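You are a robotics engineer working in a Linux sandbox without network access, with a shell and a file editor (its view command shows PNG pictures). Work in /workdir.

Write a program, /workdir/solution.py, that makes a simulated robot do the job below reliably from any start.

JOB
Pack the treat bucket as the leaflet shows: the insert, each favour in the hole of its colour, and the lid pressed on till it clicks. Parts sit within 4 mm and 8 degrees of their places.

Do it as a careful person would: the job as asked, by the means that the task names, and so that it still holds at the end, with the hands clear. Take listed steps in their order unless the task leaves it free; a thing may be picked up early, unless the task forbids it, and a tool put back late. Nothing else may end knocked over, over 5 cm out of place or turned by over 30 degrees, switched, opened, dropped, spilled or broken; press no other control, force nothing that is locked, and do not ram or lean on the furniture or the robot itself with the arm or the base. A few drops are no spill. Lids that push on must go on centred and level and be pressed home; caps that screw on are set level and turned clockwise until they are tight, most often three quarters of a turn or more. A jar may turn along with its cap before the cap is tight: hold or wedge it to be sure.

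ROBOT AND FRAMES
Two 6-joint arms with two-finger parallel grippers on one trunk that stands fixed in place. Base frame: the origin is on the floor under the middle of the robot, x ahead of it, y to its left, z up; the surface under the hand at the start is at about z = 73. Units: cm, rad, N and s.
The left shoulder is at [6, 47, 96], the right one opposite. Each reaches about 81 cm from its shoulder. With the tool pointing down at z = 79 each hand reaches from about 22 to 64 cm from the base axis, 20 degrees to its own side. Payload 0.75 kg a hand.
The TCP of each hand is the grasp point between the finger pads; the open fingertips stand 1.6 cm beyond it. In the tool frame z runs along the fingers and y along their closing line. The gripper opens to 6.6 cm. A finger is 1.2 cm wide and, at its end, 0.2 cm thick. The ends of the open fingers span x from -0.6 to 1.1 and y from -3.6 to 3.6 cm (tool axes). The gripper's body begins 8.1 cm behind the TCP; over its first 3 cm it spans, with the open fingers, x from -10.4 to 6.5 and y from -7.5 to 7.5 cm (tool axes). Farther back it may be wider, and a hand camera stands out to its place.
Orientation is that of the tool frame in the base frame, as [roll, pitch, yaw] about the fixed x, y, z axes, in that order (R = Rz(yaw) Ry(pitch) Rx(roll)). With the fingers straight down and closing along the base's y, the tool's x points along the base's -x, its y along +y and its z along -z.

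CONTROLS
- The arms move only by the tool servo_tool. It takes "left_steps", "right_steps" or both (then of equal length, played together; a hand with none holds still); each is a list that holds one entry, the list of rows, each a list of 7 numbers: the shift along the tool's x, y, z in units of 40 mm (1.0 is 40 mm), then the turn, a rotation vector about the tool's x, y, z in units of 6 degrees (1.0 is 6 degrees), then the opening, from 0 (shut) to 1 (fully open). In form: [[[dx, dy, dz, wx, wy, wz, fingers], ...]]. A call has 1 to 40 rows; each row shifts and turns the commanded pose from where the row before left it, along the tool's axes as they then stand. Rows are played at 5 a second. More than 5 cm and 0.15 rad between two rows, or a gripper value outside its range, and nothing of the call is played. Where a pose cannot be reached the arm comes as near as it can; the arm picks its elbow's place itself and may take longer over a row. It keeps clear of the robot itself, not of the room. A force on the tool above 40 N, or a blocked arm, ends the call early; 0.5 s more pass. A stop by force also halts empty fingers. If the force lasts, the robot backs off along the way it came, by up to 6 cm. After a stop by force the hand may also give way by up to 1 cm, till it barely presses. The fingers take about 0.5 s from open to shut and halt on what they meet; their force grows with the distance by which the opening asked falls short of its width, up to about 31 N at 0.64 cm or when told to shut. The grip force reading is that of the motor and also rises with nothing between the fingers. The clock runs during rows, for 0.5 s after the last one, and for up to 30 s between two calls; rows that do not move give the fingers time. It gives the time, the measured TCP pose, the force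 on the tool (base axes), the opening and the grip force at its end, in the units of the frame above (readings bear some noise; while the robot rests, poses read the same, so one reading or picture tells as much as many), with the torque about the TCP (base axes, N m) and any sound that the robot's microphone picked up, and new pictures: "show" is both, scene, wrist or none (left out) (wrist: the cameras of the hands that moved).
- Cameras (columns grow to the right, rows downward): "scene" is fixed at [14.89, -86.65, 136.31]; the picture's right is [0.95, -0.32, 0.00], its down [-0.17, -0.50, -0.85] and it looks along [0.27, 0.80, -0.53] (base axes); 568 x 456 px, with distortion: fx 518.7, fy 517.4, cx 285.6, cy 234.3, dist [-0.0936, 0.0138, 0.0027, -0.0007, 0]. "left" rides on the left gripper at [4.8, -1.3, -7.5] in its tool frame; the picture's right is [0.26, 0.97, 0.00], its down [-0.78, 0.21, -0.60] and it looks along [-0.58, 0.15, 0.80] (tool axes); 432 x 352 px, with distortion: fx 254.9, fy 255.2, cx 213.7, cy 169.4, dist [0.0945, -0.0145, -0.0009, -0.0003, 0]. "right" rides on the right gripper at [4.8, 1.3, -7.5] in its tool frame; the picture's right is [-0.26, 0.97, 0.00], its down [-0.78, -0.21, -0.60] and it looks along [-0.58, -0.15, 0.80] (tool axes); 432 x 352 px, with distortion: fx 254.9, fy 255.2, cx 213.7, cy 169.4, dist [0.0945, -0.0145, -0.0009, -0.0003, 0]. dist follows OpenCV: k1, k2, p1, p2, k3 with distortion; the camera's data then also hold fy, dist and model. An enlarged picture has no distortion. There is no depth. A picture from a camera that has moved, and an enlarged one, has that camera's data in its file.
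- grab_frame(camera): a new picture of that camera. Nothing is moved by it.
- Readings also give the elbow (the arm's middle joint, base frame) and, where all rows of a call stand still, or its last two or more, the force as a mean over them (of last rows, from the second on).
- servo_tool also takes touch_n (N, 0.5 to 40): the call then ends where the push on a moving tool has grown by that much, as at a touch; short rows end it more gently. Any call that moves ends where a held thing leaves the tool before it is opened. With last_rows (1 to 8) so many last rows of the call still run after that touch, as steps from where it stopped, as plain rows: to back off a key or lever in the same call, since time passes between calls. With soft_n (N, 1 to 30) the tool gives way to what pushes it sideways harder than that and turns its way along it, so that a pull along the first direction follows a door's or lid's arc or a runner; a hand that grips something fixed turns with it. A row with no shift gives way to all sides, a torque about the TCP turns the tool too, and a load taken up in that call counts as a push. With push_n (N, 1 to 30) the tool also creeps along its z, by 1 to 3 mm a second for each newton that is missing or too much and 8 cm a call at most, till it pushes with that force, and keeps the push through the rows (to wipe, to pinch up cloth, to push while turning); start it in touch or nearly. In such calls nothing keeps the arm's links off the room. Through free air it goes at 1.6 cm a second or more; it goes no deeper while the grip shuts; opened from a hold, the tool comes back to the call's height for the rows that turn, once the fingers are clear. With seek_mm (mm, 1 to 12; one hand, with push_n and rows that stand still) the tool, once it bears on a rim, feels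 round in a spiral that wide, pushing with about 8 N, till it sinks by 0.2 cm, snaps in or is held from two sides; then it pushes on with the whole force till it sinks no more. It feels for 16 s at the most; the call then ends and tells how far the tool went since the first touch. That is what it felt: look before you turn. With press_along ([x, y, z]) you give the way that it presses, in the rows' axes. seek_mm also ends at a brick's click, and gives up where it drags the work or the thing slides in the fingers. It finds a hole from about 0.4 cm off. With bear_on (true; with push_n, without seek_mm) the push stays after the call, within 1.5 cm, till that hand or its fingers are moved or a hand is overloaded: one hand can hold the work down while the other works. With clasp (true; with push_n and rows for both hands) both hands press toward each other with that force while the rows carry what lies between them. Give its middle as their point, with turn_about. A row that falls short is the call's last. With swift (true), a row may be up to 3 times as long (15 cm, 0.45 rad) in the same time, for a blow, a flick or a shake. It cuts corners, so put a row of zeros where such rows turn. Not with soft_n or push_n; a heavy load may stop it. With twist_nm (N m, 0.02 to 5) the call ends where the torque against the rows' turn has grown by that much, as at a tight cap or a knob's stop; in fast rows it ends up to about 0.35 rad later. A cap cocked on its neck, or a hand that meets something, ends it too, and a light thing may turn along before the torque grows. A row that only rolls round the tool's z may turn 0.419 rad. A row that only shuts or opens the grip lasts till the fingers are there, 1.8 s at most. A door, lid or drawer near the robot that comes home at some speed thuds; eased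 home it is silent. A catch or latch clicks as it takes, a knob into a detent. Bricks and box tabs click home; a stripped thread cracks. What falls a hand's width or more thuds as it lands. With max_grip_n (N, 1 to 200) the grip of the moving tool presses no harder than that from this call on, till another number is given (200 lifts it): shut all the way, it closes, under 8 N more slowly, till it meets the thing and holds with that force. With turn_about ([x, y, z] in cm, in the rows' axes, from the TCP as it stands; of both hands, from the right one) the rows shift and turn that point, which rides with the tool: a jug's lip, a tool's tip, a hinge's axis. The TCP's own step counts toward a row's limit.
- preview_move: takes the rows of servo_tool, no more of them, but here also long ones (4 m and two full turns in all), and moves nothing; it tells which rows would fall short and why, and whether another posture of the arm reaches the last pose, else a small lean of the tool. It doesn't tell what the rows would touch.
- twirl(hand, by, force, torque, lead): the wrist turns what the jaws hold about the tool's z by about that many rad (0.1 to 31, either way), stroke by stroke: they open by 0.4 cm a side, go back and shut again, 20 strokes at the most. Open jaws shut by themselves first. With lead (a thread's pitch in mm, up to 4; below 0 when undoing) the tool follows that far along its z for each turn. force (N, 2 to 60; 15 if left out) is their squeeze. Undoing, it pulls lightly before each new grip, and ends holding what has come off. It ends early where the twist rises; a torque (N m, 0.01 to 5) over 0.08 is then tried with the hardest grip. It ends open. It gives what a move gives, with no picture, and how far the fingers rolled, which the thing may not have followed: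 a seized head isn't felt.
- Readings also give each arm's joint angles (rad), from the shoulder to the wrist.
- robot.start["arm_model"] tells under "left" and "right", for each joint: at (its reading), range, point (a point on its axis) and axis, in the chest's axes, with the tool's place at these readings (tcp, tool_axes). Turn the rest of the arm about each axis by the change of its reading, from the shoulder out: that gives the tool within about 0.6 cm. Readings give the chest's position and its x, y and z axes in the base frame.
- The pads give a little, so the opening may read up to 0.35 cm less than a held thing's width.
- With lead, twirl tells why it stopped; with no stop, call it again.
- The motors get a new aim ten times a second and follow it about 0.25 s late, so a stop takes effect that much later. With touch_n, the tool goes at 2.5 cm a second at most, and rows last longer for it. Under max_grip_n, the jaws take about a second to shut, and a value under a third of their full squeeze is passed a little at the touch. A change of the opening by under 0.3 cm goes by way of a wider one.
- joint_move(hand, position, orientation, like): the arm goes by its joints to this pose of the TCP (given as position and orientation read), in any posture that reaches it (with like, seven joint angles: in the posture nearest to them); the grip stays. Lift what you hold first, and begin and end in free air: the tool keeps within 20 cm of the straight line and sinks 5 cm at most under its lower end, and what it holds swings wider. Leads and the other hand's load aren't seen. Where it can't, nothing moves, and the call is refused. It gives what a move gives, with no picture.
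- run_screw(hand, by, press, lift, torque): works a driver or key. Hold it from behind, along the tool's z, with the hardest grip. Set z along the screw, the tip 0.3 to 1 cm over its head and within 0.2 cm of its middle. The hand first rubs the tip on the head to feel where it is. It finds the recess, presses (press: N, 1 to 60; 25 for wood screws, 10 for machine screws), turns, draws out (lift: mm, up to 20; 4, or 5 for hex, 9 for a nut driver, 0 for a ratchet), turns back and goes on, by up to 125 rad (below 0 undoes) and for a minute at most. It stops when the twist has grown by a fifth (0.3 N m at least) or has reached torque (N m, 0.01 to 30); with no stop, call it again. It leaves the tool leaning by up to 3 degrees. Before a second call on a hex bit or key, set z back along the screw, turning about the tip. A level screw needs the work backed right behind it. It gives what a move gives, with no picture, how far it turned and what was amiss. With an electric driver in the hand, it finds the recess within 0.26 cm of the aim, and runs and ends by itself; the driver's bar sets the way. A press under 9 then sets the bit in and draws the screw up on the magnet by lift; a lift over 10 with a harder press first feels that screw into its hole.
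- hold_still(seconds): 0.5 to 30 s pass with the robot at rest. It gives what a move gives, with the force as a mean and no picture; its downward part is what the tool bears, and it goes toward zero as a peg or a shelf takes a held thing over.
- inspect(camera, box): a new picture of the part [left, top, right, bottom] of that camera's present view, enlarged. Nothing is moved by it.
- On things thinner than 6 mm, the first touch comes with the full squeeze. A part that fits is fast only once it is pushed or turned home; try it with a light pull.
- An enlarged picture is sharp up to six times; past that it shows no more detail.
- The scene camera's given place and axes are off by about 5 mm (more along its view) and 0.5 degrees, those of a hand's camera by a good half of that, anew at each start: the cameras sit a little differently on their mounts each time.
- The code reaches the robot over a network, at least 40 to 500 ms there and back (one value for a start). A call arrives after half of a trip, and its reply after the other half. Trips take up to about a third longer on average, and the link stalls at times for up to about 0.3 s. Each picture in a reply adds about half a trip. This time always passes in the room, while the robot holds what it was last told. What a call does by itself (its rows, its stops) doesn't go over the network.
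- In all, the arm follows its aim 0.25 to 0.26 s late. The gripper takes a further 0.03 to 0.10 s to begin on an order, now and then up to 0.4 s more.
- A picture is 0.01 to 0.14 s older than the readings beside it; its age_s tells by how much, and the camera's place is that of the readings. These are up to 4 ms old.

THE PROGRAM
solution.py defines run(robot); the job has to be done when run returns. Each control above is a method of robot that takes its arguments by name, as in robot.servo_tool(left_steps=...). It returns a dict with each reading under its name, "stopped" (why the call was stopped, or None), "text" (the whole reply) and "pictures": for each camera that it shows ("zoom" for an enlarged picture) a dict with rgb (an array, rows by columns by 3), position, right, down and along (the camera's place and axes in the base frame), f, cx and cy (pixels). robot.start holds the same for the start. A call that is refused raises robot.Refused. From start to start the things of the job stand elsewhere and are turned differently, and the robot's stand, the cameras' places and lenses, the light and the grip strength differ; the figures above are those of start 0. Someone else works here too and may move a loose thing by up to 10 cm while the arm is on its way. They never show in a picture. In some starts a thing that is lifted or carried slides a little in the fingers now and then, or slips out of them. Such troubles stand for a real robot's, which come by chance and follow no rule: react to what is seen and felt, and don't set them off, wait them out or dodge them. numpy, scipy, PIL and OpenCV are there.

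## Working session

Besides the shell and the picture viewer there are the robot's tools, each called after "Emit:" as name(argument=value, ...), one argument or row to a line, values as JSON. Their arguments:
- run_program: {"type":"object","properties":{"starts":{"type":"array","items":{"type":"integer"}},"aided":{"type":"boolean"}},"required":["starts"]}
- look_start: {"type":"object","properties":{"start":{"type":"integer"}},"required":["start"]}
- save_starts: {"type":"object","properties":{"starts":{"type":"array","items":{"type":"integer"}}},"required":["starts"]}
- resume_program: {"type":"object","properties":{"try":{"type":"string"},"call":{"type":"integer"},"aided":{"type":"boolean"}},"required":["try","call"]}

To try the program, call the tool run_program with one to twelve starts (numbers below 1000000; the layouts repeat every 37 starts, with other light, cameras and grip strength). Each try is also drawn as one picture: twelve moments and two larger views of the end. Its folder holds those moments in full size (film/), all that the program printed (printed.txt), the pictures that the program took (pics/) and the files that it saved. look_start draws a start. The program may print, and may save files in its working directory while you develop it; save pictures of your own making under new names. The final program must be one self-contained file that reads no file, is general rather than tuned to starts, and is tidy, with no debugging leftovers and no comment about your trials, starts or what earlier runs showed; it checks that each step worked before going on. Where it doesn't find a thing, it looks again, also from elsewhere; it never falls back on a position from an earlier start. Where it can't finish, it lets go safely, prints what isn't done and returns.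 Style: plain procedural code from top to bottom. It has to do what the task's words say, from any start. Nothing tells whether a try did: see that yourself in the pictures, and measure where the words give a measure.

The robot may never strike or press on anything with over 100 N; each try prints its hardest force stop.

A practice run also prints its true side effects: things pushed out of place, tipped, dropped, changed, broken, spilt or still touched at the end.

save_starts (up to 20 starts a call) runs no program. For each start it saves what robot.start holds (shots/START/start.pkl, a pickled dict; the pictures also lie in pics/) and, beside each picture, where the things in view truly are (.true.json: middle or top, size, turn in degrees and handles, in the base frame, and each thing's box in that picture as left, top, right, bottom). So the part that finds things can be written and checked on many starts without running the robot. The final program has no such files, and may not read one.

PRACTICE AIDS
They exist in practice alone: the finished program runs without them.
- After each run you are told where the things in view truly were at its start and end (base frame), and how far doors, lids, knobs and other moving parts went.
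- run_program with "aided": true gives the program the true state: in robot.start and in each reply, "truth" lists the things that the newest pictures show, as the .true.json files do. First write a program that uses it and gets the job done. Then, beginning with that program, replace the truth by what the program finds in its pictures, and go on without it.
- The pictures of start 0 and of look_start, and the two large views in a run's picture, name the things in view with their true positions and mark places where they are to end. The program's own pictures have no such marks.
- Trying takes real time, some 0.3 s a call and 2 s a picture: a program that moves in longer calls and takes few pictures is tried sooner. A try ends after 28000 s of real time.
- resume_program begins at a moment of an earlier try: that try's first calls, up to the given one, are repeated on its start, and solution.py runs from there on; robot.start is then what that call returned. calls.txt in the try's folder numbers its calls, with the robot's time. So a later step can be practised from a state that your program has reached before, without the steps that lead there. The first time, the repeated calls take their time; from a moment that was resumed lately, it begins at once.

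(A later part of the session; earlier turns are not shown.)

```bash
cd /workdir; cat > dev/tab.py <<'E'
import pickle,json,cv2,numpy as np,sys
names=['treat bucket','card insert','bucket lid','sweet tube','crayon box','bubble tube','jelly bean box','glow stick','bucket kit board']
for s in range(37):
    d=pickle.load(open(f'shots/{s}/start.pkl','rb'))
    T={}
    for c in ['scene','left','right']:
        for th in json.load(open(f'shots/{s}/pics/000_{c}.true.json'))['things']: T[th['name']]=th
    out=f'{s:2d} '
    for n in names:
        if n in T:
            t=T[n]; out+=f"{n[:3]}({t['centre'][0]:.0f},{t['centre'][1]:.0f},{t['yaw']:.0f}{' T%d z%.1f'%(t['tilt'],t['centre'][2]) if t['tilt'] else ''}) "
        else: out+=n[:3]+'(?) '
    print(out)
    print('      cam',d['pictures']['scene']['position'],'f',d['pictures']['scene']['f'],'L',d['left_position'],'R',d['right_position'], 'hf',d['pictures']['left']['f'],d['pictures']['right']['f'], T['bucket kit board']['foot_top_z'] if 'bucket kit board' in T else '')
E
python3 dev/tab.py
```

```text
 0 tre(38,-14,-103) car(39,13,176) buc(43,-37,103) swe(44,27,-140) cra(59,14,-108) bub(52,3,-91) jel(52,8,-91) glo(52,20,-91) buc(49,-12,-91) 
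      cam [ 14.89 -86.65 136.31] f 518.7 L [31.61, 72.78, 106.57] R [32.79, -12.96, 101.11] hf 254.9 254.9 [73.0, 73.9]
 1 tre(39,-12,-86) car(37,12,-1) buc(42,-36,-87) swe(58,23,11) cra(58,29,-8) bub(51,3,-87) jel(51,9,-87) glo(50,20,-87) buc(49,-12,-87) 
      cam [ 13.24 -88.3  125.95] f 525.2 L [36.66, 20.01, 104.48] R [27.82, -7.49, 105.87] hf 254.9 254.9 [73.0, 73.9]
 2 tre(43,-19,-90) car(39,3,-65) buc(39,-41,110) swe(53,31,-178 T90 z74.5) cra(62,24,-62) bub(54,-4,-90) jel(54,2,-90) glo(54,14,-90) buc(51,-19,-90) 
      cam [ -1.13 -84.56 130.74] f 515.5 L [32.56, 13.72, 101.02] R [26.84, -10.55, 107.47] hf 254.9 254.9 [73.0, 73.9]
 3 tre(44,-9,-90) car(37,12,-173) buc(41,-34,178) swe(44,30,78) cra(63,18,-142) bub(54,6,-90) jel(54,12,-90) glo(54,23,-90) buc(52,-9,-90) 
      cam [ -0.13 -76.23 124.94] f 517.1 L [37.28, 18.75, 100.98] R [34.59, -6.9, 100.85] hf 254.9 254.9 [73.0, 73.9]
 4 tre(46,-20,106) car(36,2,-90) buc(46,-45,-57) swe(46,19,133) cra(46,5,-60) bub(53,-2,-88) jel(53,4,-88) glo(52,16,-88) buc(51,-17,-88) 
      cam [  21.28 -101.53  127.24] f 543.4 L [34.5, 69.39, 104.34] R [35.1, -22.72, 105.52] hf 254.9 254.9 [73.0, 73.9]
 5 tre(39,-14,-90) car(34,7,-65) buc(34,-36,16) swe(59,22,-80) cra(31,20,-12) bub(50,1,-90) jel(50,7,-90) glo(50,18,-90) buc(47,-14,-90) 
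      cam [  4.28 -88.49 129.62] f 535.6 L [26.55, 11.35, 107.62] R [26.69, -10.97, 108.77] hf 254.9 254.9 [73.0, 73.9]
 6 tre(44,-20,-90) car(40,2,-65) buc(40,-47,0) swe(63,10,-102) cra(46,20,63) bub(54,-4,-90) jel(54,2,-90) glo(54,13,-90) buc(52,-20,-90) 
      cam [-15.17  48.05 110.5 ] f 573.0 L [31.71, 15.64, 106.91] R [37.41, -18.45, 101.03] hf 254.9 254.9 [73.0, 73.9]
 7 tre(39,-18,179) car(33,10,60) buc(38,-38,-90) swe(49,-4,-46) cra(58,23,-75) bub(50,1,-90) jel(50,7,-90) glo(50,18,-90) buc(47,-14,-90) 
      cam [ 12.56  68.68 123.77] f 522.1 L [31.94, 15.17, 106.17] R [27.19, -9.58, 105.99] hf 254.9 254.9 [73.0, 73.9]
 8 tre(35,-15,-18) car(32,17,160) buc(43,-40,-175) swe(59,35,-7 T90 z74.5) cra(57,11,-114) bub(50,1,-90) jel(50,7,-90) glo(50,18,-90) buc(47,-14,-90) 
      cam [-55.42 134.11 143.43] f 573.0 L [33.1, 12.14, 101.04] R [33.49, -10.98, 101.04] hf 254.9 254.9 [73.0, 73.9]
 9 tre(40,-16,96) car(36,5,45) buc(45,-40,6) swe(44,29,-128) cra(58,21,36) bub(52,2,-89) jel(52,8,-89) glo(52,19,-89) buc(50,-13,-89) 
      cam [ -7.7  -84.3  126.25] f 571.7 L [32.93, 12.69, 101.05] R [32.37, -13.92, 101.07] hf 254.9 254.9 [73.0, 73.9]
10 tre(40,-25,175) car(33,3,-145) buc(37,-49,-102) swe(42,20,60) cra(56,12,138) bub(50,-3,-88) jel(49,3,-88) glo(49,14,-88) buc(48,-18,-88) 
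      cam [-17.67  46.05 127.63] f 573.0 L [33.05, 12.51, 101.1] R [31.4, -16.13, 110.81] hf 254.9 254.9 [73.0, 73.9]
11 tre(41,-13,-88) car(35,10,144) buc(41,-43,30) swe(59,13,85) cra(54,-5,44) bub(51,2,-88) jel(51,8,-88) glo(51,20,-88) buc(49,-13,-88) 
      cam [ 13.25  67.47 108.83] f 573.0 L [37.67, 17.99, 100.96] R [26.58, -11.27, 107.47] hf 254.9 254.9 [73.0, 73.9]
12 tre(38,-13,92) car(36,9,138) buc(42,-43,92) swe(41,24,58) cra(59,27,106) bub(53,2,-91) jel(53,8,-91) glo(53,19,-91) buc(50,-13,-91) 
      cam [ 10.78 -95.67 122.1 ] f 533.5 L [30.89, 17.22, 109.61] R [34.01, -9.2, 100.97] hf 254.9 254.9 [73.0, 73.9]
13 tre(48,-17,-172) car(38,4,176) buc(44,-43,-96) swe(65,17,-177) cra(40,18,-152) bub(55,0,-95) jel(55,6,-95) glo(56,18,-95) buc(51,-15,-95) 
      cam [ -51.75 -138.34  157.1 ] f 573.0 L [31.54, 16.02, 103.82] R [27.26, -9.54, 108.04] hf 254.9 254.9 [73.0, 73.9]
14 tre(43,-23,88) car(37,-2,67) buc(45,-46,94) swe(61,21,-24) cra(50,31,0 T90 z74.8) bub(54,-4,-90) jel(54,2,-90) glo(54,13,-90) buc(52,-20,-90) 
      cam [  7.88 -91.71 134.46] f 533.6 L [33.78, 70.39, 105.79] R [32.68, -13.34, 101.13] hf 254.9 254.9 [73.0, 73.9]
15 tre(36,-17,-166) car(34,7,-65) buc(39,-41,8) swe(55,36,-2 T90 z74.4) cra(35,21,66) bub(50,1,-90) jel(50,7,-90) glo(50,18,-90) buc(47,-14,-90) 
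      cam [ -27.73 -112.32  143.77] f 573.0 L [26.98, 10.27, 107.38] R [26.14, -12.31, 107.93] hf 254.9 254.9 [73.0, 73.9]
16 tre(37,-18,-83) car(36,4,4) buc(37,-40,170) swe(37,23,-127) cra(58,24,145) bub(50,1,-90) jel(50,7,-90) glo(50,18,-90) buc(47,-14,-90) 
      cam [  7.08 -92.42 122.25] f 525.2 L [31.53, 15.94, 109.56] R [33.97, -9.38, 101.0] hf 254.9 254.9 [73.0, 73.9]
17 tre(38,-4,159) car(36,20,-7) buc(36,-27,-90) swe(48,35,79) cra(42,37,-12) bub(54,12,-90) jel(54,18,-90) glo(54,30,-90) buc(51,-3,-90) 
      cam [ 18.42 -79.1  124.54] f 497.0 L [38.12, 37.52, 109.75] R [28.67, -3.45, 106.81] hf 254.9 254.9 [73.0, 73.9]
18 tre(40,-14,-90) car(35,8,-65) buc(36,-40,-5) swe(60,10,-95) cra(57,21,-135) bub(50,1,-90) jel(50,7,-90) glo(50,19,-90) buc(48,-14,-90) 
      cam [ 14.27 -91.76 124.01] f 495.3 L [25.87, 12.97, 110.29] R [33.05, -12.2, 100.96] hf 254.9 254.9 [73.0, 73.9]
19 tre(48,-12,-91) car(43,13,-123) buc(47,-45,-179) swe(65,19,173) cra(48,28,70) bub(59,3,-91) jel(59,9,-91) glo(60,21,-91) buc(56,-12,-91) 
      cam [ 11.   100.95 143.25] f 573.0 L [30.77, 17.39, 109.89] R [34.03, -9.0, 100.96] hf 254.9 254.9 [73.0, 73.9]
20 tre(42,-12,-89) car(33,14,-94) buc(36,-42,179) swe(44,3,-73) cra(45,28,37) bub(52,3,-89) jel(52,9,-89) glo(52,21,-89) buc(50,-12,-89) 
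      cam [  7.81  71.7  115.3 ] f 545.8 L [36.48, 20.24, 101.0] R [34.52, -7.13, 100.87] hf 254.9 254.9 [73.0, 73.9]
21 tre(41,-24,3) car(28,12,67) buc(30,-47,-74) swe(52,8,-165) cra(52,14,-69) bub(45,-7,-88) jel(44,-1,-88) glo(44,10,-88) buc(43,-22,-88) 
      cam [ -5.   -90.27 130.25] f 522.0 L [34.45, 7.47, 100.95] R [44.15, -32.55, 103.62] hf 254.9 254.9 [73.0, 73.9]
22 tre(41,-12,-89) car(35,7,160) buc(38,-43,89) swe(46,24,91) cra(46,29,76) bub(51,3,-89) jel(51,9,-89) glo(51,21,-89) buc(49,-12,-89) 
      cam [-19.29  69.22 230.58] f 573.0 L [30.81, 17.42, 111.76] R [34.42, -7.82, 100.87] hf 254.9 254.9 [73.0, 73.9]
23 tre(49,-10,-69) car(40,12,-99) buc(41,-39,-170) swe(51,34,-56) cra(42,29,-62) bub(56,6,-90) jel(56,12,-90) glo(56,24,-90) buc(54,-9,-90) 
      cam [  7.81 -88.81 124.07] f 516.6 L [37.24, 27.74, 107.82] R [27.49, -8.69, 106.86] hf 254.9 254.9 [73.0, 73.9]
24 tre(42,-13,-90) car(35,15,76) buc(44,-37,-63) swe(48,22,-56) cra(58,23,-170) bub(52,3,-90) jel(52,8,-90) glo(52,20,-90) buc(50,-13,-90) 
      cam [ -24.92 -109.81  144.62] f 573.0 L [30.33, 73.87, 105.59] R [33.84, -9.78, 100.9] hf 254.9 254.9 [73.0, 73.9]
25 tre(46,-24,-126) car(40,2,-65) buc(41,-49,80) swe(37,15,-165) cra(42,20,-55) bub(54,-4,-90) jel(54,2,-90) glo(54,13,-90) buc(52,-20,-90) 
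      cam [ -7.86 -90.97 125.71] f 515.6 L [27.72, 8.0, 104.88] R [32.49, -13.65, 101.12] hf 254.9 254.9 [73.0, 73.9]
26 tre(43,-10,-5) car(37,18,12) buc(46,-34,-41) swe(63,30,133) cra(65,19,126) bub(55,10,-91) jel(56,15,-91) glo(56,27,-91) buc(53,-6,-91) 
      cam [ 22.07  79.74 111.71] f 555.1 L [34.9, 22.96, 105.35] R [26.98, -10.27, 106.91] hf 254.9 254.9 [73.0, 73.9]
27 tre(33,-4,99) car(34,20,-165) buc(40,-30,77) swe(42,46,179 T90 z74.4) cra(50,45,4 T90 z73.8) bub(50,11,-90) jel(50,17,-90) glo(50,28,-90) buc(47,-4,-90) 
      cam [  -7.34 -115.22  131.81] f 573.0 L [43.19, 39.45, 107.39] R [35.26, -1.33, 100.9] hf 254.9 254.9 [73.0, 73.9]
28 tre(34,-13,-82) car(35,23,-116) buc(44,-43,89) swe(31,2,-139) cra(37,4,165) bub(51,2,-89) jel(51,8,-89) glo(51,19,-89) buc(49,-14,-89) 
      cam [-57.21  75.28 132.65] f 573.0 L [33.65, 10.54, 101.06] R [32.34, -14.1, 104.75] hf 254.9 254.9 [73.0, 73.9]
29 tre(45,-9,-113) car(38,18,-65) buc(38,-32,176) swe(40,32,-117) cra(59,26,48) bub(53,12,-90) jel(53,18,-90) glo(54,29,-90) buc(51,-3,-90) 
      cam [  -2.05 -108.02  143.55] f 573.0 L [30.1, 18.63, 108.89] R [28.41, -4.83, 104.18] hf 254.9 254.9 [73.0, 73.9]
30 tre(40,-22,-88) car(35,-1,-63) buc(43,-46,-64) swe(34,13,159) cra(39,15,-79) bub(50,-7,-88) jel(50,-1,-88) glo(50,11,-88) buc(48,-22,-88) 
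      cam [-1.500e-01 -2.299e+01  2.162e+02] f 573.0 L [33.35, 11.38, 100.96] R [31.5, -15.94, 107.52] hf 254.9 254.9 [73.0, 73.9]
31 tre(42,-14,-11) car(38,16,126) buc(43,-46,-16) swe(36,1,-85) cra(59,29,-117) bub(54,1,-90) jel(54,7,-90) glo(54,19,-90) buc(52,-14,-90) 
      cam [ 16.84  73.19 127.64] f 533.5 L [35.77, 21.62, 105.88] R [27.55, -8.62, 106.89] hf 254.9 254.9 [73.0, 73.9]
32 tre(35,-15,-5) car(33,3,0) buc(41,-40,89) swe(42,22,54) cra(55,20,-58) bub(50,1,-90) jel(50,7,-90) glo(50,18,-90) buc(47,-14,-90) 
      cam [ 11.62 -91.3  131.31] f 542.8 L [31.4, 16.2, 103.52] R [27.47, -8.82, 107.95] hf 254.9 254.9 [73.0, 73.9]
33 tre(28,-18,86) car(29,14,172) buc(34,-43,-106) swe(51,25,95) cra(51,18,-71) bub(44,1,-90) jel(44,7,-90) glo(44,18,-90) buc(42,-14,-90) 
      cam [-36.4   49.06 115.58] f 522.3 L [27.1, 9.99, 108.08] R [37.12, -19.03, 101.11] hf 254.9 254.9 [73.0, 73.9]
34 tre(39,-7,-80) car(35,20,37) buc(34,-28,178) swe(46,34,-115) cra(56,26,71) bub(51,11,-90) jel(51,17,-90) glo(51,29,-90) buc(48,-4,-90) 
      cam [  2.32 -74.83 125.56] f 518.9 L [45.54, 36.53, 103.84] R [34.67, -6.15, 101.0] hf 254.9 254.9 [73.0, 73.9]
35 tre(42,-12,-93) car(35,16,-93) buc(37,-42,-84) swe(61,27,-47) cra(43,27,-13) bub(53,3,-93) jel(53,8,-93) glo(54,20,-93) buc(50,-12,-93) 
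      cam [ 20.18  74.6  117.15] f 521.3 L [36.8, 24.92, 107.09] R [27.15, -9.76, 106.43] hf 254.9 254.9 [73.0, 73.9]
36 tre(47,-11,-89) car(41,10,180) buc(49,-41,-18) swe(61,-3,-94) cra(41,23,-150) bub(58,4,-89) jel(58,10,-89) glo(58,21,-89) buc(55,-11,-89) 
      cam [-20.74  43.91 132.74] f 573.0 L [29.56, 19.44, 113.14] R [32.67, -13.17, 101.02] hf 254.9 254.9 [73.0, 73.9]
```

Emit:
look_start(
  start=11,
)

```text
time: 0.0
left_position: [37.67, 17.99, 100.96]
left_orientation: [3.13, -0.009, 3.138]
left_wrist_force: [0.5, -0.2, -1.0]
left_torque: [0.03, 0.04, 0.03]
left_grip_width: 6.6
left_gripper_force: 0.0
left_joint angles: [0.742, 0.257, 0.0, 1.4, -0.002, 1.501, 0.738]
left_elbow: [15.8, 38.01, 123.49]
right_position: [26.58, -11.27, 107.47]
right_orientation: [-3.128, -0.007, -3.137]
right_wrist_force: [-0.5, 0.5, 0.5]
right_torque: [0.03, 0.0, 0.0]
right_grip_width: 6.6
right_gripper_force: 0.1
right_joint angles: [1.049, 0.197, 0.0, 1.267, 0.0, 1.693, 1.042]
right_elbow: [11.79, -36.91, 124.32]
chest position: [0.01, -0.01, 96.0]
chest axes: [[1.0, 0.0, 0.0], [0.0, 1.0, 0.0], [0.0, 0.0, 1.0]]
pictures: runs/003_start11/pics/000_scene.png, runs/003_start11/pics/000_right.png, runs/003_start11/pics/000_left.png
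```

```bash
cd /workdir; cat > solution.py <<'E'
import numpy as np
from PIL import Image
def run(robot):
    print(robot.start.get('truth'))
    for i,b in enumerate([[20,180,280,390],[30,185,150,280],[130,180,250,275],[210,370,350,455],[70,280,230,455]]):
        r=robot.inspect(camera='scene',box=b)
        print(r['text'])
        z=r['pictures']['zoom']
        print({k:(v if k!='rgb' else v.shape) for k,v in z.items()})
    r=robot.inspect(camera='left',box=[0,0,432,352])
    z=r['pictures']['zoom']
    print({k:(v if k!='rgb' else v.shape) for k,v in z.items()})
    r=robot.inspect(camera='left',box=[100,0,300,160])
    z=r['pictures']['zoom']
    print({k:(v if k!='rgb' else v.shape) for k,v in z.items()})
    r=robot.inspect(camera='right',box=[0,0,432,352])
    r=robot.grab_frame(camera='right')
    print(r.keys())
E
```

```text
(no output)
```

Emit:
run_program(
  starts=[11],
  aided=true,
)

```text
start 11: the program ran to its end; ended at 1 s after 9 calls; force stops 0; side effects: none; picture: runs/004_start11/film.png
truly, at the start (base frame, cm): treat bucket middle [41.2, -13.4, 81.1], turned -88.0 degrees; card insert middle [34.7, 10.4, 79.9], turned 144.0 degrees; bubble tube middle [51.3, 2.2, 79.8], turned -88.0 degrees; sweet tube middle [58.6, 12.9, 79.3], turned 85.0 degrees; crayon box middle [54.0, -4.6, 79.1], turned 44.0 degrees; jelly bean box middle [51.1, 8.0, 79.5], turned -88.0 degrees; glow stick middle [50.7, 19.6, 80.0], turned -88.0 degrees; bucket lid middle [41.1, -43.4, 75.8], turned 30.0 degrees; favour holder middle [50.9, 14.0, 74.5], turned -88.0 degrees; bucket kit board middle [49.2, -13.2, 73.4], turned -88.0 degrees
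truly, at the end (base frame, cm): treat bucket middle [41.2, -13.4, 81.1], turned -88.0 degrees; card insert middle [34.7, 10.4, 79.9], turned 144.0 degrees; bubble tube middle [51.3, 2.2, 79.8], turned -88.0 degrees; sweet tube middle [58.6, 12.9, 79.3], turned 85.0 degrees; crayon box middle [54.0, -4.6, 79.1], turned 44.0 degrees; jelly bean box middle [51.1, 8.0, 79.5], turned -88.0 degrees; glow stick middle [50.7, 19.6, 80.0], turned -88.0 degrees; bucket lid middle [41.1, -43.4, 75.8], turned 30.0 degrees; favour holder middle [50.9, 14.0, 74.5], turned -88.0 degrees; bucket kit board middle [49.2, -13.2, 73.4], turned -88.0 degrees
]}, {'name': 'bucket lid', 'centre': [41.1, -43.4, 75.8], 'size': [18.2, 18.2, 3.7], 'yaw': 30.0, 'tilt': 0, 'foot_top_z': [73.9, 77.6]}, {'name': 'favour holder', 'centre': [50.9, 14.0, 74.5], 'size': [28.7, 7.0, 1.2], 'yaw': -88.0, 'tilt': 0, 'foot_top_z': [73.9, 75.1]}, {'name': 'bucket kit board', 'centre': [49.2, -13.2, 73.4], 'size': [86.0, 58.0, 0.9], 'yaw': -88.0, 'tilt': 0, 'foot_top_z': [73.0, 73.9]}]
2.10 times; it has an f, cx and cy of its own
{'position': array([ 13.25,  67.47, 108.83]), 'right': array([-0.9373, -0.3485,  0.    ]), 'down': array([-0.067 ,  0.1802, -0.9813]), 'along': array([ 0.342 , -0.9198, -0.1923]), 'f': 1204.8, 'cx': 576.0, 'cy': 117.5, 'age_s': 0.022, 'rgb': (453, 568, 3)}
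4.57 times; it has an f, cx and cy of its own
{'position': array([ 13.25,  67.47, 108.83]), 'right': array([-0.9373, -0.3485,  0.    ]), 'down': array([-0.067 ,  0.1802, -0.9813]), 'along': array([ 0.342 , -0.9198, -0.1923]), 'f': 2619.1, 'cx': 1190.6, 'cy': 236.7, 'age_s': 0.052, 'rgb': (453, 568, 3)}
4.69 times; it has an f, cx and cy of its own
{'position': array([ 13.25,  67.47, 108.83]), 'right': array([-0.9373, -0.3485,  0.    ]), 'down': array([-0.067 ,  0.1802, -0.9813]), 'along': array([ 0.342 , -0.9198, -0.1923]), 'f': 2685.2, 'cx': 734.5, 'cy': 259.2, 'age_s': 0.048, 'rgb': (453, 568, 3)}
4.00 times; it has an f, cx and cy of its own
{'position': array([ 13.25,  67.47, 108.83]), 'right': array([-0.9373, -0.3485,  0.    ]), 'down': array([-0.067 ,  0.1802, -0.9813]), 'along': array([ 0.342 , -0.9198, -0.1923]), 'f': 2293.3, 'cx': 306.3, 'cy': -494.9, 'age_s': 0.044, 'rgb': (453, 568, 3)}
2.51 times; it has an f, cx and cy of its own
{'position': array([ 13.25,  67.47, 108.83]), 'right': array([-0.9373, -0.3485,  0.    ]), 'down': array([-0.067 ,  0.1802, -0.9813]), 'along': array([ 0.342 , -0.9198, -0.1923]), 'f': 1438.1, 'cx': 631.0, 'cy': -115.1, 'age_s': 0.051, 'rgb': (453, 568, 3)}
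{'position': array([ 32.96,  16.65, 108.48]), 'right': array([-0.2537,  0.9672,  0.0135]), 'down': array([0.7812, 0.1967, 0.5925]), 'along': array([ 0.5705,  0.1608, -0.8055]), 'f': 263.2, 'cx': 213.7, 'cy': 168.2, 'age_s': 0.031, 'rgb': (349, 432, 3)}
{'position': array([ 32.96,  16.65, 108.48]), 'right': array([-0.2537,  0.9672,  0.0134]), 'down': array([0.7812, 0.1967, 0.5925]), 'along': array([ 0.5705,  0.1608, -0.8055]), 'f': 558.9, 'cx': 244.7, 'cy': 363.3, 'age_s': 0.028, 'rgb': (349, 432, 3)}
dict_keys(['stopped', 'text', 'taken', 'truth', 'pictures'])
```

View /workdir/runs/003_start11/pics/000_scene.png

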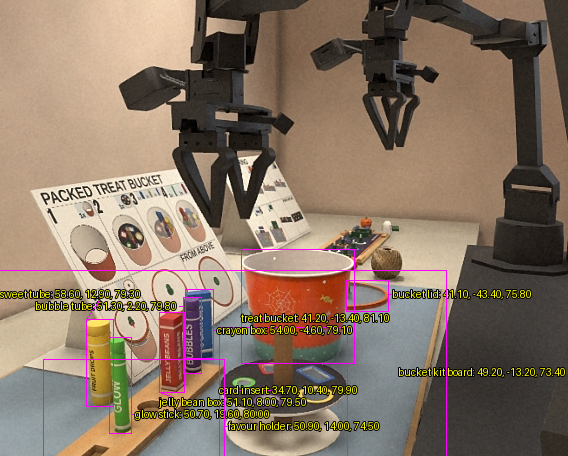

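```bash
cd /workdir; ls -R runs/004_start11; cat runs/004_start11/calls.txt; cat > dev/mont.py <<'E'
import sys,cv2,numpy as np
def mont(files,out,cols=3,scale=1.0):
    ims=[cv2.imread(f) if isinstance(f,str) else f for f in files]
    h=max(i.shape[0] for i in ims); w=max(i.shape[1] for i in ims)
    P=[]
    for i,f in zip(ims,files):
        p=np.zeros((h,w,3),np.uint8); p[:i.shape[0],:i.shape[1]]=i
        if isinstance(f,str): cv2.putText(p,f.split('/')[-1][:-4],(3,12),0,0.4,(255,255,0),1)
        P.append(p)
    while len(P)%cols: P.append(P[0]*0)
    m=np.vstack([np.hstack(P[k:k+cols]) for k in range(0,len(P),cols)])
    if scale!=1: m=cv2.resize(m,None,fx=scale,fy=scale,interpolation=cv2.INTER_AREA if scale<1 else cv2.INTER_CUBIC)
    cv2.imwrite(out,m)
if __name__=='__main__':
    mont(sys.argv[4:],sys.argv[1],int(sys.argv[2]),float(sys.argv[3]))
E
python3 dev/mont.py out/m.png 3 1 runs/004_start11/pics/00[1-9]*.png
```

```text
runs/004_start11:
calls.txt
film
film.png
pics
printed.txt
solution.py

runs/004_start11/film:
00_0s.png
01_0s.png
02_0s.png
03_0s.png
04_0s.png
05_0s.png
06_1s.png
07_1s.png
08_1s.png
09_1s.png
10_1s.png
11_1s.png

runs/004_start11/pics:
000_left.json
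000_left.png
000_right.json
000_right.png
000_scene.json
000_scene.png
001_zoom.json
001_zoom.png
002_zoom.json
002_zoom.png
003_zoom.json
003_zoom.png
004_zoom.json
004_zoom.png
005_zoom.json
005_zoom.png
006_zoom.json
006_zoom.png
007_zoom.json
007_zoom.png
008_zoom.json
008_zoom.png
009_right.json
009_right.png
1 0.1 s inspect
2 0.2 s inspect
3 0.3 s inspect
4 0.5 s inspect
5 0.6 s inspect
6 0.7 s inspect
7 0.9 s inspect
8 1.0 s inspect
9 1.1 s grab_frame
```

View /workdir/out/m.png

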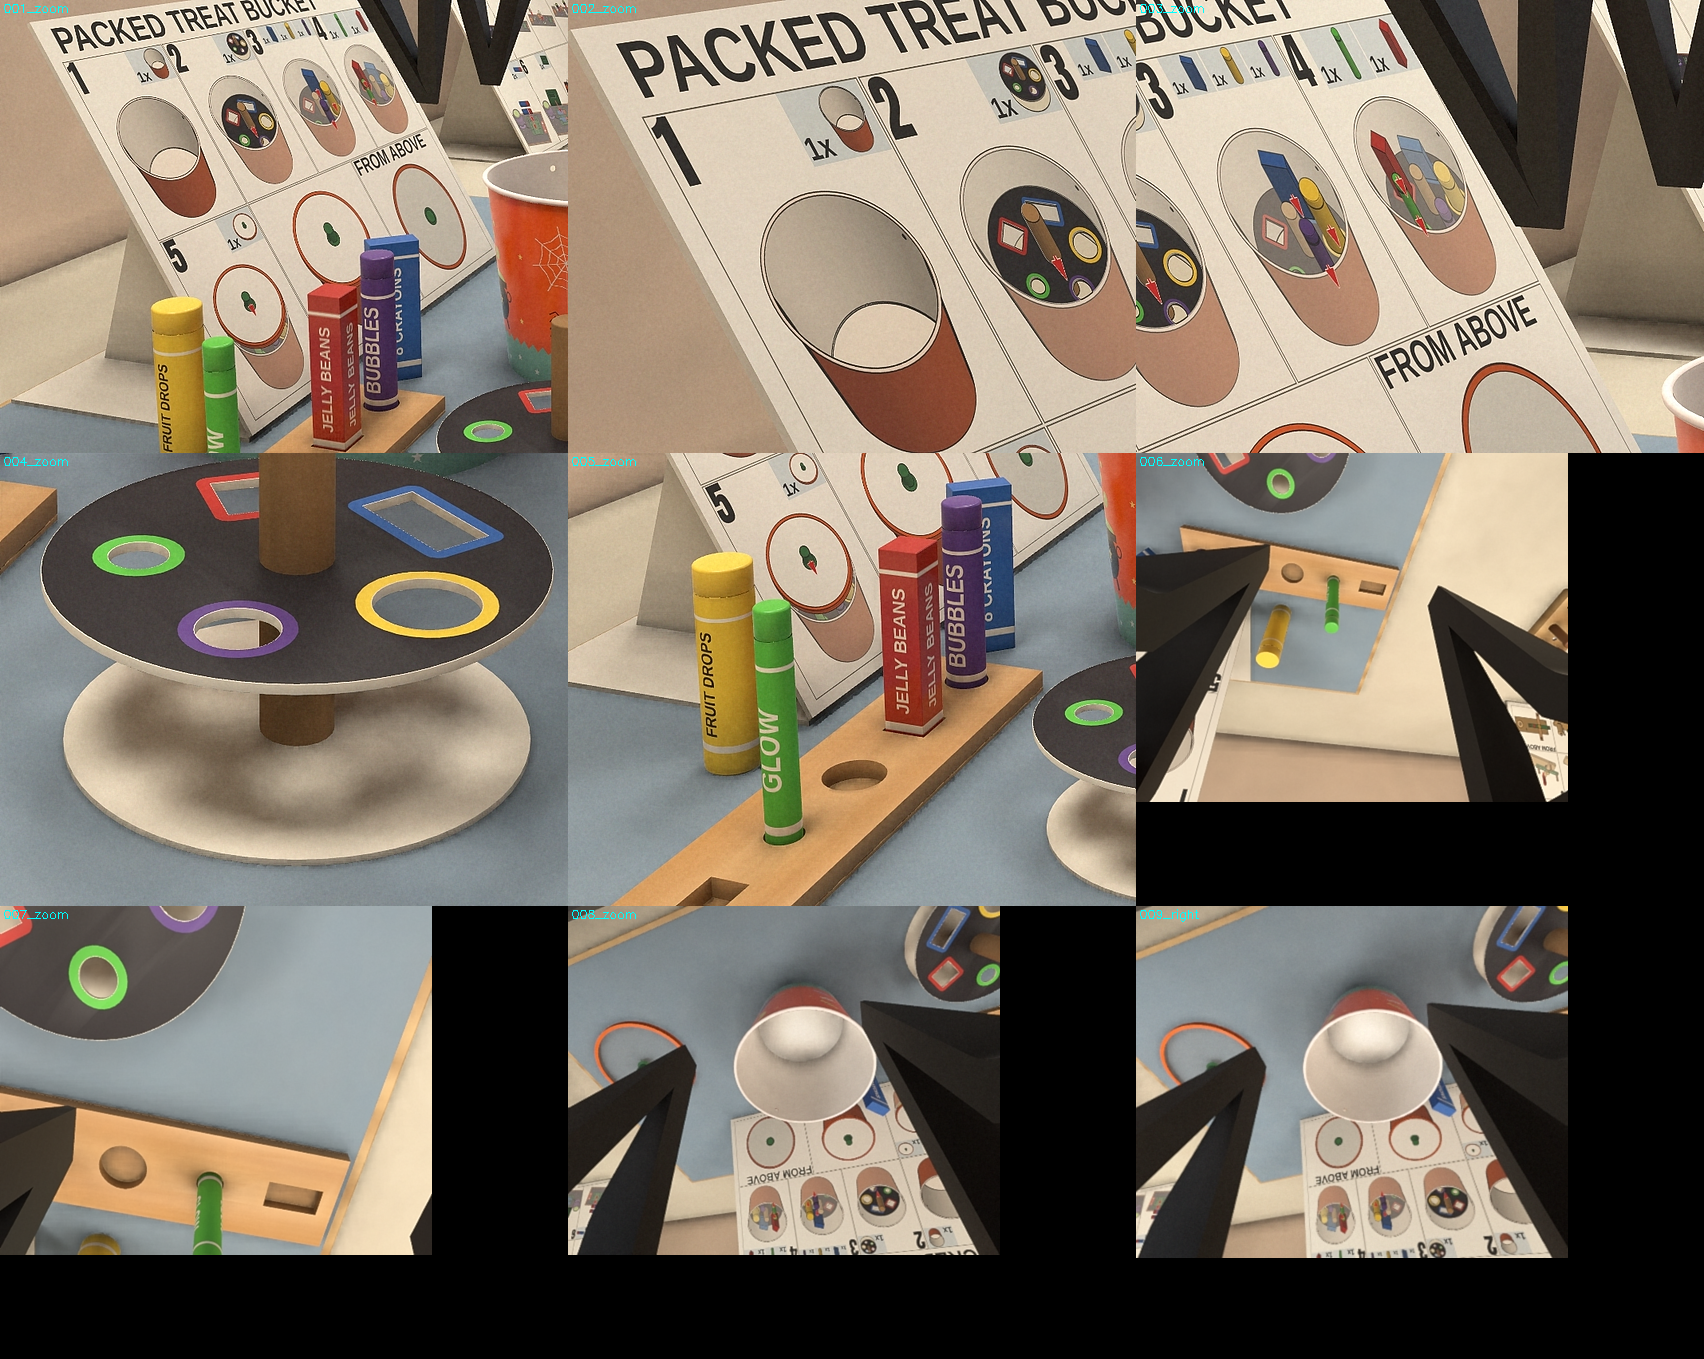

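```bash
cd /workdir; cat > solution.py <<'E'
import numpy as np, pickle
from scipy.spatial.transform import Rotation as Rot
np.set_printoptions(precision=2,suppress=True,linewidth=200)
def pose(r,h):
    return np.array(r[h+'_position'],float),Rot.from_euler('xyz',r[h+'_orientation']).as_matrix()
def run(robot):
    h='left'
    r=robot.start
    p0,R0=pose(r,h)
    def show(tag,r):
        p,R=pose(r,h)
        print(tag,'t',r['time'],'d',p-p0,'rot',np.degrees(Rot.from_matrix(R@R0.T).as_rotvec()),'F',r[h+'_wrist_force'],'q',r[h+'_joint angles'],r['stopped'])
    def step(rows,**k):
        return robot.servo_tool(left_steps=[rows],**k)
    r=step([[0,0,0,0,0,0,1]]); print(r['text']); print(r.keys())
    for i in range(3): show('zero',step([[0,0,0,0,0,0,1]]))
    show('up4',step([[0,0,-1,0,0,0,1]]))
    for i in range(2): show('zero',step([[0,0,0,0,0,0,1]]))
    show('down4',step([[0,0,1,0,0,0,1]]))
    show('zero',step([[0,0,0,0,0,0,1]]))
    for ax in range(3):
        for sg in (-1,1):
            for i in range(8):
                row=[0,0,0,0,0,0,1]; row[ax]=sg*0.025
                show(f'ax{ax} {sg}mm',step([row]))
    for ax in range(3,6):
        for sg in (-1,1):
            for i in range(4):
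                row=[0,0,0,0,0,0,1]; row[ax]=sg/6
                show(f'ax{ax} {sg}deg',step([row]))
    r=robot.preview_move(left_steps=[[[-10,0,0,0,0,0,1]]]); print(r)
    r=robot.hold_still(seconds=1); print(r['text'])
E
```

```text
(no output)
```

Emit:
run_program(
  starts=[11],
)

```text
start 11: the program ran to its end; ended at 65 s after 83 calls; force stops 0; side effects: none; picture: runs/005_start11/film.png
truly, at the start (base frame, cm): treat bucket middle [41.2, -13.4, 81.1], turned -88.0 degrees; card insert middle [34.7, 10.4, 79.9], turned 144.0 degrees; bubble tube middle [51.3, 2.2, 79.8], turned -88.0 degrees; sweet tube middle [58.6, 12.9, 79.3], turned 85.0 degrees; crayon box middle [54.0, -4.6, 79.1], turned 44.0 degrees; jelly bean box middle [51.1, 8.0, 79.5], turned -88.0 degrees; glow stick middle [50.7, 19.6, 80.0], turned -88.0 degrees; bucket lid middle [41.1, -43.4, 75.8], turned 30.0 degrees; favour holder middle [50.9, 14.0, 74.5], turned -88.0 degrees; bucket kit board middle [49.2, -13.2, 73.4], turned -88.0 degrees
truly, at the end (base frame, cm): treat bucket middle [41.2, -13.4, 81.1], turned -88.0 degrees; card insert middle [34.7, 10.4, 79.9], turned 144.0 degrees; bubble tube middle [51.3, 2.2, 79.8], turned -88.0 degrees; sweet tube middle [58.6, 12.9, 79.3], turned 85.0 degrees; crayon box middle [54.0, -4.6, 79.1], turned 44.0 degrees; jelly bean box middle [51.1, 8.0, 79.5], turned -88.0 degrees; glow stick middle [50.7, 19.6, 80.0], turned -88.0 degrees; bucket lid middle [41.1, -43.4, 75.8], turned 30.0 degrees; favour holder middle [50.9, 14.0, 74.5], turned -88.0 degrees; bucket kit board middle [49.2, -13.2, 73.4], turned -88.0 degrees
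eg t 56.5 d [-0.15  0.01  0.09] rot [ 0.11 -1.03 -0.11] F [-7.7, 7.1, -4.2] q [0.752, 0.243, 0.0, 1.415, -0.017, 1.485, 0.747] None
ax4 1deg t 57.3 d [-0.17  0.04  0.09] rot [-0.17 -0.23 -0.11] F [-7.4, 6.5, -4.0] q [0.745, 0.248, 0.0, 1.41, -0.002, 1.496, 0.738] None
ax5 -1deg t 58.1 d [-0.17  0.03  0.1 ] rot [-0.17 -0.11  0.64] F [-5.8, 4.0, -2.6] q [0.745, 0.248, 0.0, 1.41, -0.002, 1.496, 0.75] None
ax5 -1deg t 58.8 d [-0.17  0.03  0.11] rot [-0.17 -0.12  1.79] F [-5.9, 5.4, -3.7] q [0.745, 0.248, 0.0, 1.408, -0.002, 1.496, 0.771] None
ax5 -1deg t 59.6 d [-0.16  0.03  0.12] rot [-0.17 -0.12  2.48] F [-5.0, 4.0, -1.9] q [0.745, 0.248, 0.0, 1.408, -0.002, 1.497, 0.784] None
ax5 -1deg t 60.4 d [-0.15  0.02  0.13] rot [-0.16 -0.23  3.91] F [-4.9, 4.0, -1.5] q [0.744, 0.248, 0.0, 1.408, -0.002, 1.497, 0.808] None
ax5 1deg t 61.2 d [-0.14  0.02  0.13] rot [-0.17 -0.23  2.99] F [-4.9, 3.6, -2.5] q [0.744, 0.248, 0.0, 1.408, -0.002, 1.497, 0.792] None
ax5 1deg t 62.0 d [-0.14  0.01  0.14] rot [-0.17 -0.23  1.9 ] F [-5.0, 4.4, -1.5] q [0.744, 0.248, 0.0, 1.407, -0.002, 1.497, 0.773] None
ax5 1deg t 62.7 d [-0.13  0.01  0.14] rot [-0.17 -0.23  1.33] F [-3.8, 2.2, 0.3] q [0.744, 0.248, 0.0, 1.407, -0.002, 1.497, 0.763] None
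ax5 1deg t 63.5 d [-0.11  0.    0.14] rot [-0.29 -0.23  0.12] F [-0.5, -0.5, 2.2] q [0.744, 0.248, 0.0, 1.407, -0.002, 1.496, 0.742] None
{'stopped': None, 'text': 'left hand would fall short: row 1 (row 1: the arm is stretched; short by 25.0 cm and 0.0 rad; no clear posture reaches the last pose from here)', 'left hand would fall short': 'row 1 (row 1: the arm is stretched; short by 25.0 cm and 0.0 rad; no clear posture reaches the last pose from here)', 'pictures': {}}
time: 65.2
left_position: [37.56, 17.99, 101.08]
left_orientation: [3.135, -0.005, 3.14]
left_wrist_force: [-0.1, -0.7, 1.4]
left_mean force: [-0.19, -0.06, 1.22]
left_torque: [0.12, 0.14, 0.02]
left_grip_width: 6.6
left_gripper_force: 0.0
left_joint angles: [0.744, 0.248, 0.0, 1.407, -0.002, 1.496, 0.742]
left_elbow: [15.7, 38.11, 123.59]
right_position: [26.58, -11.28, 107.48]
right_orientation: [-3.126, -0.004, -3.135]
right_wrist_force: [0.4, -0.2, -0.1]
right_mean force: [0.14, -0.02, -0.07]
right_torque: [0.02, 0.02, -0.01]
right_grip_width: 6.6
right_gripper_force: 0.1
right_joint angles: [1.051, 0.197, 0.0, 1.267, -0.005, 1.693, 1.044]
right_elbow: [11.81, -36.8, 124.29]
chest position: [0.01, -0.01, 96.0]
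chest axes: [[1.0, 0.0, 0.0], [0.0, 1.0, 0.0], [0.0, 0.0, 1.0]]
```

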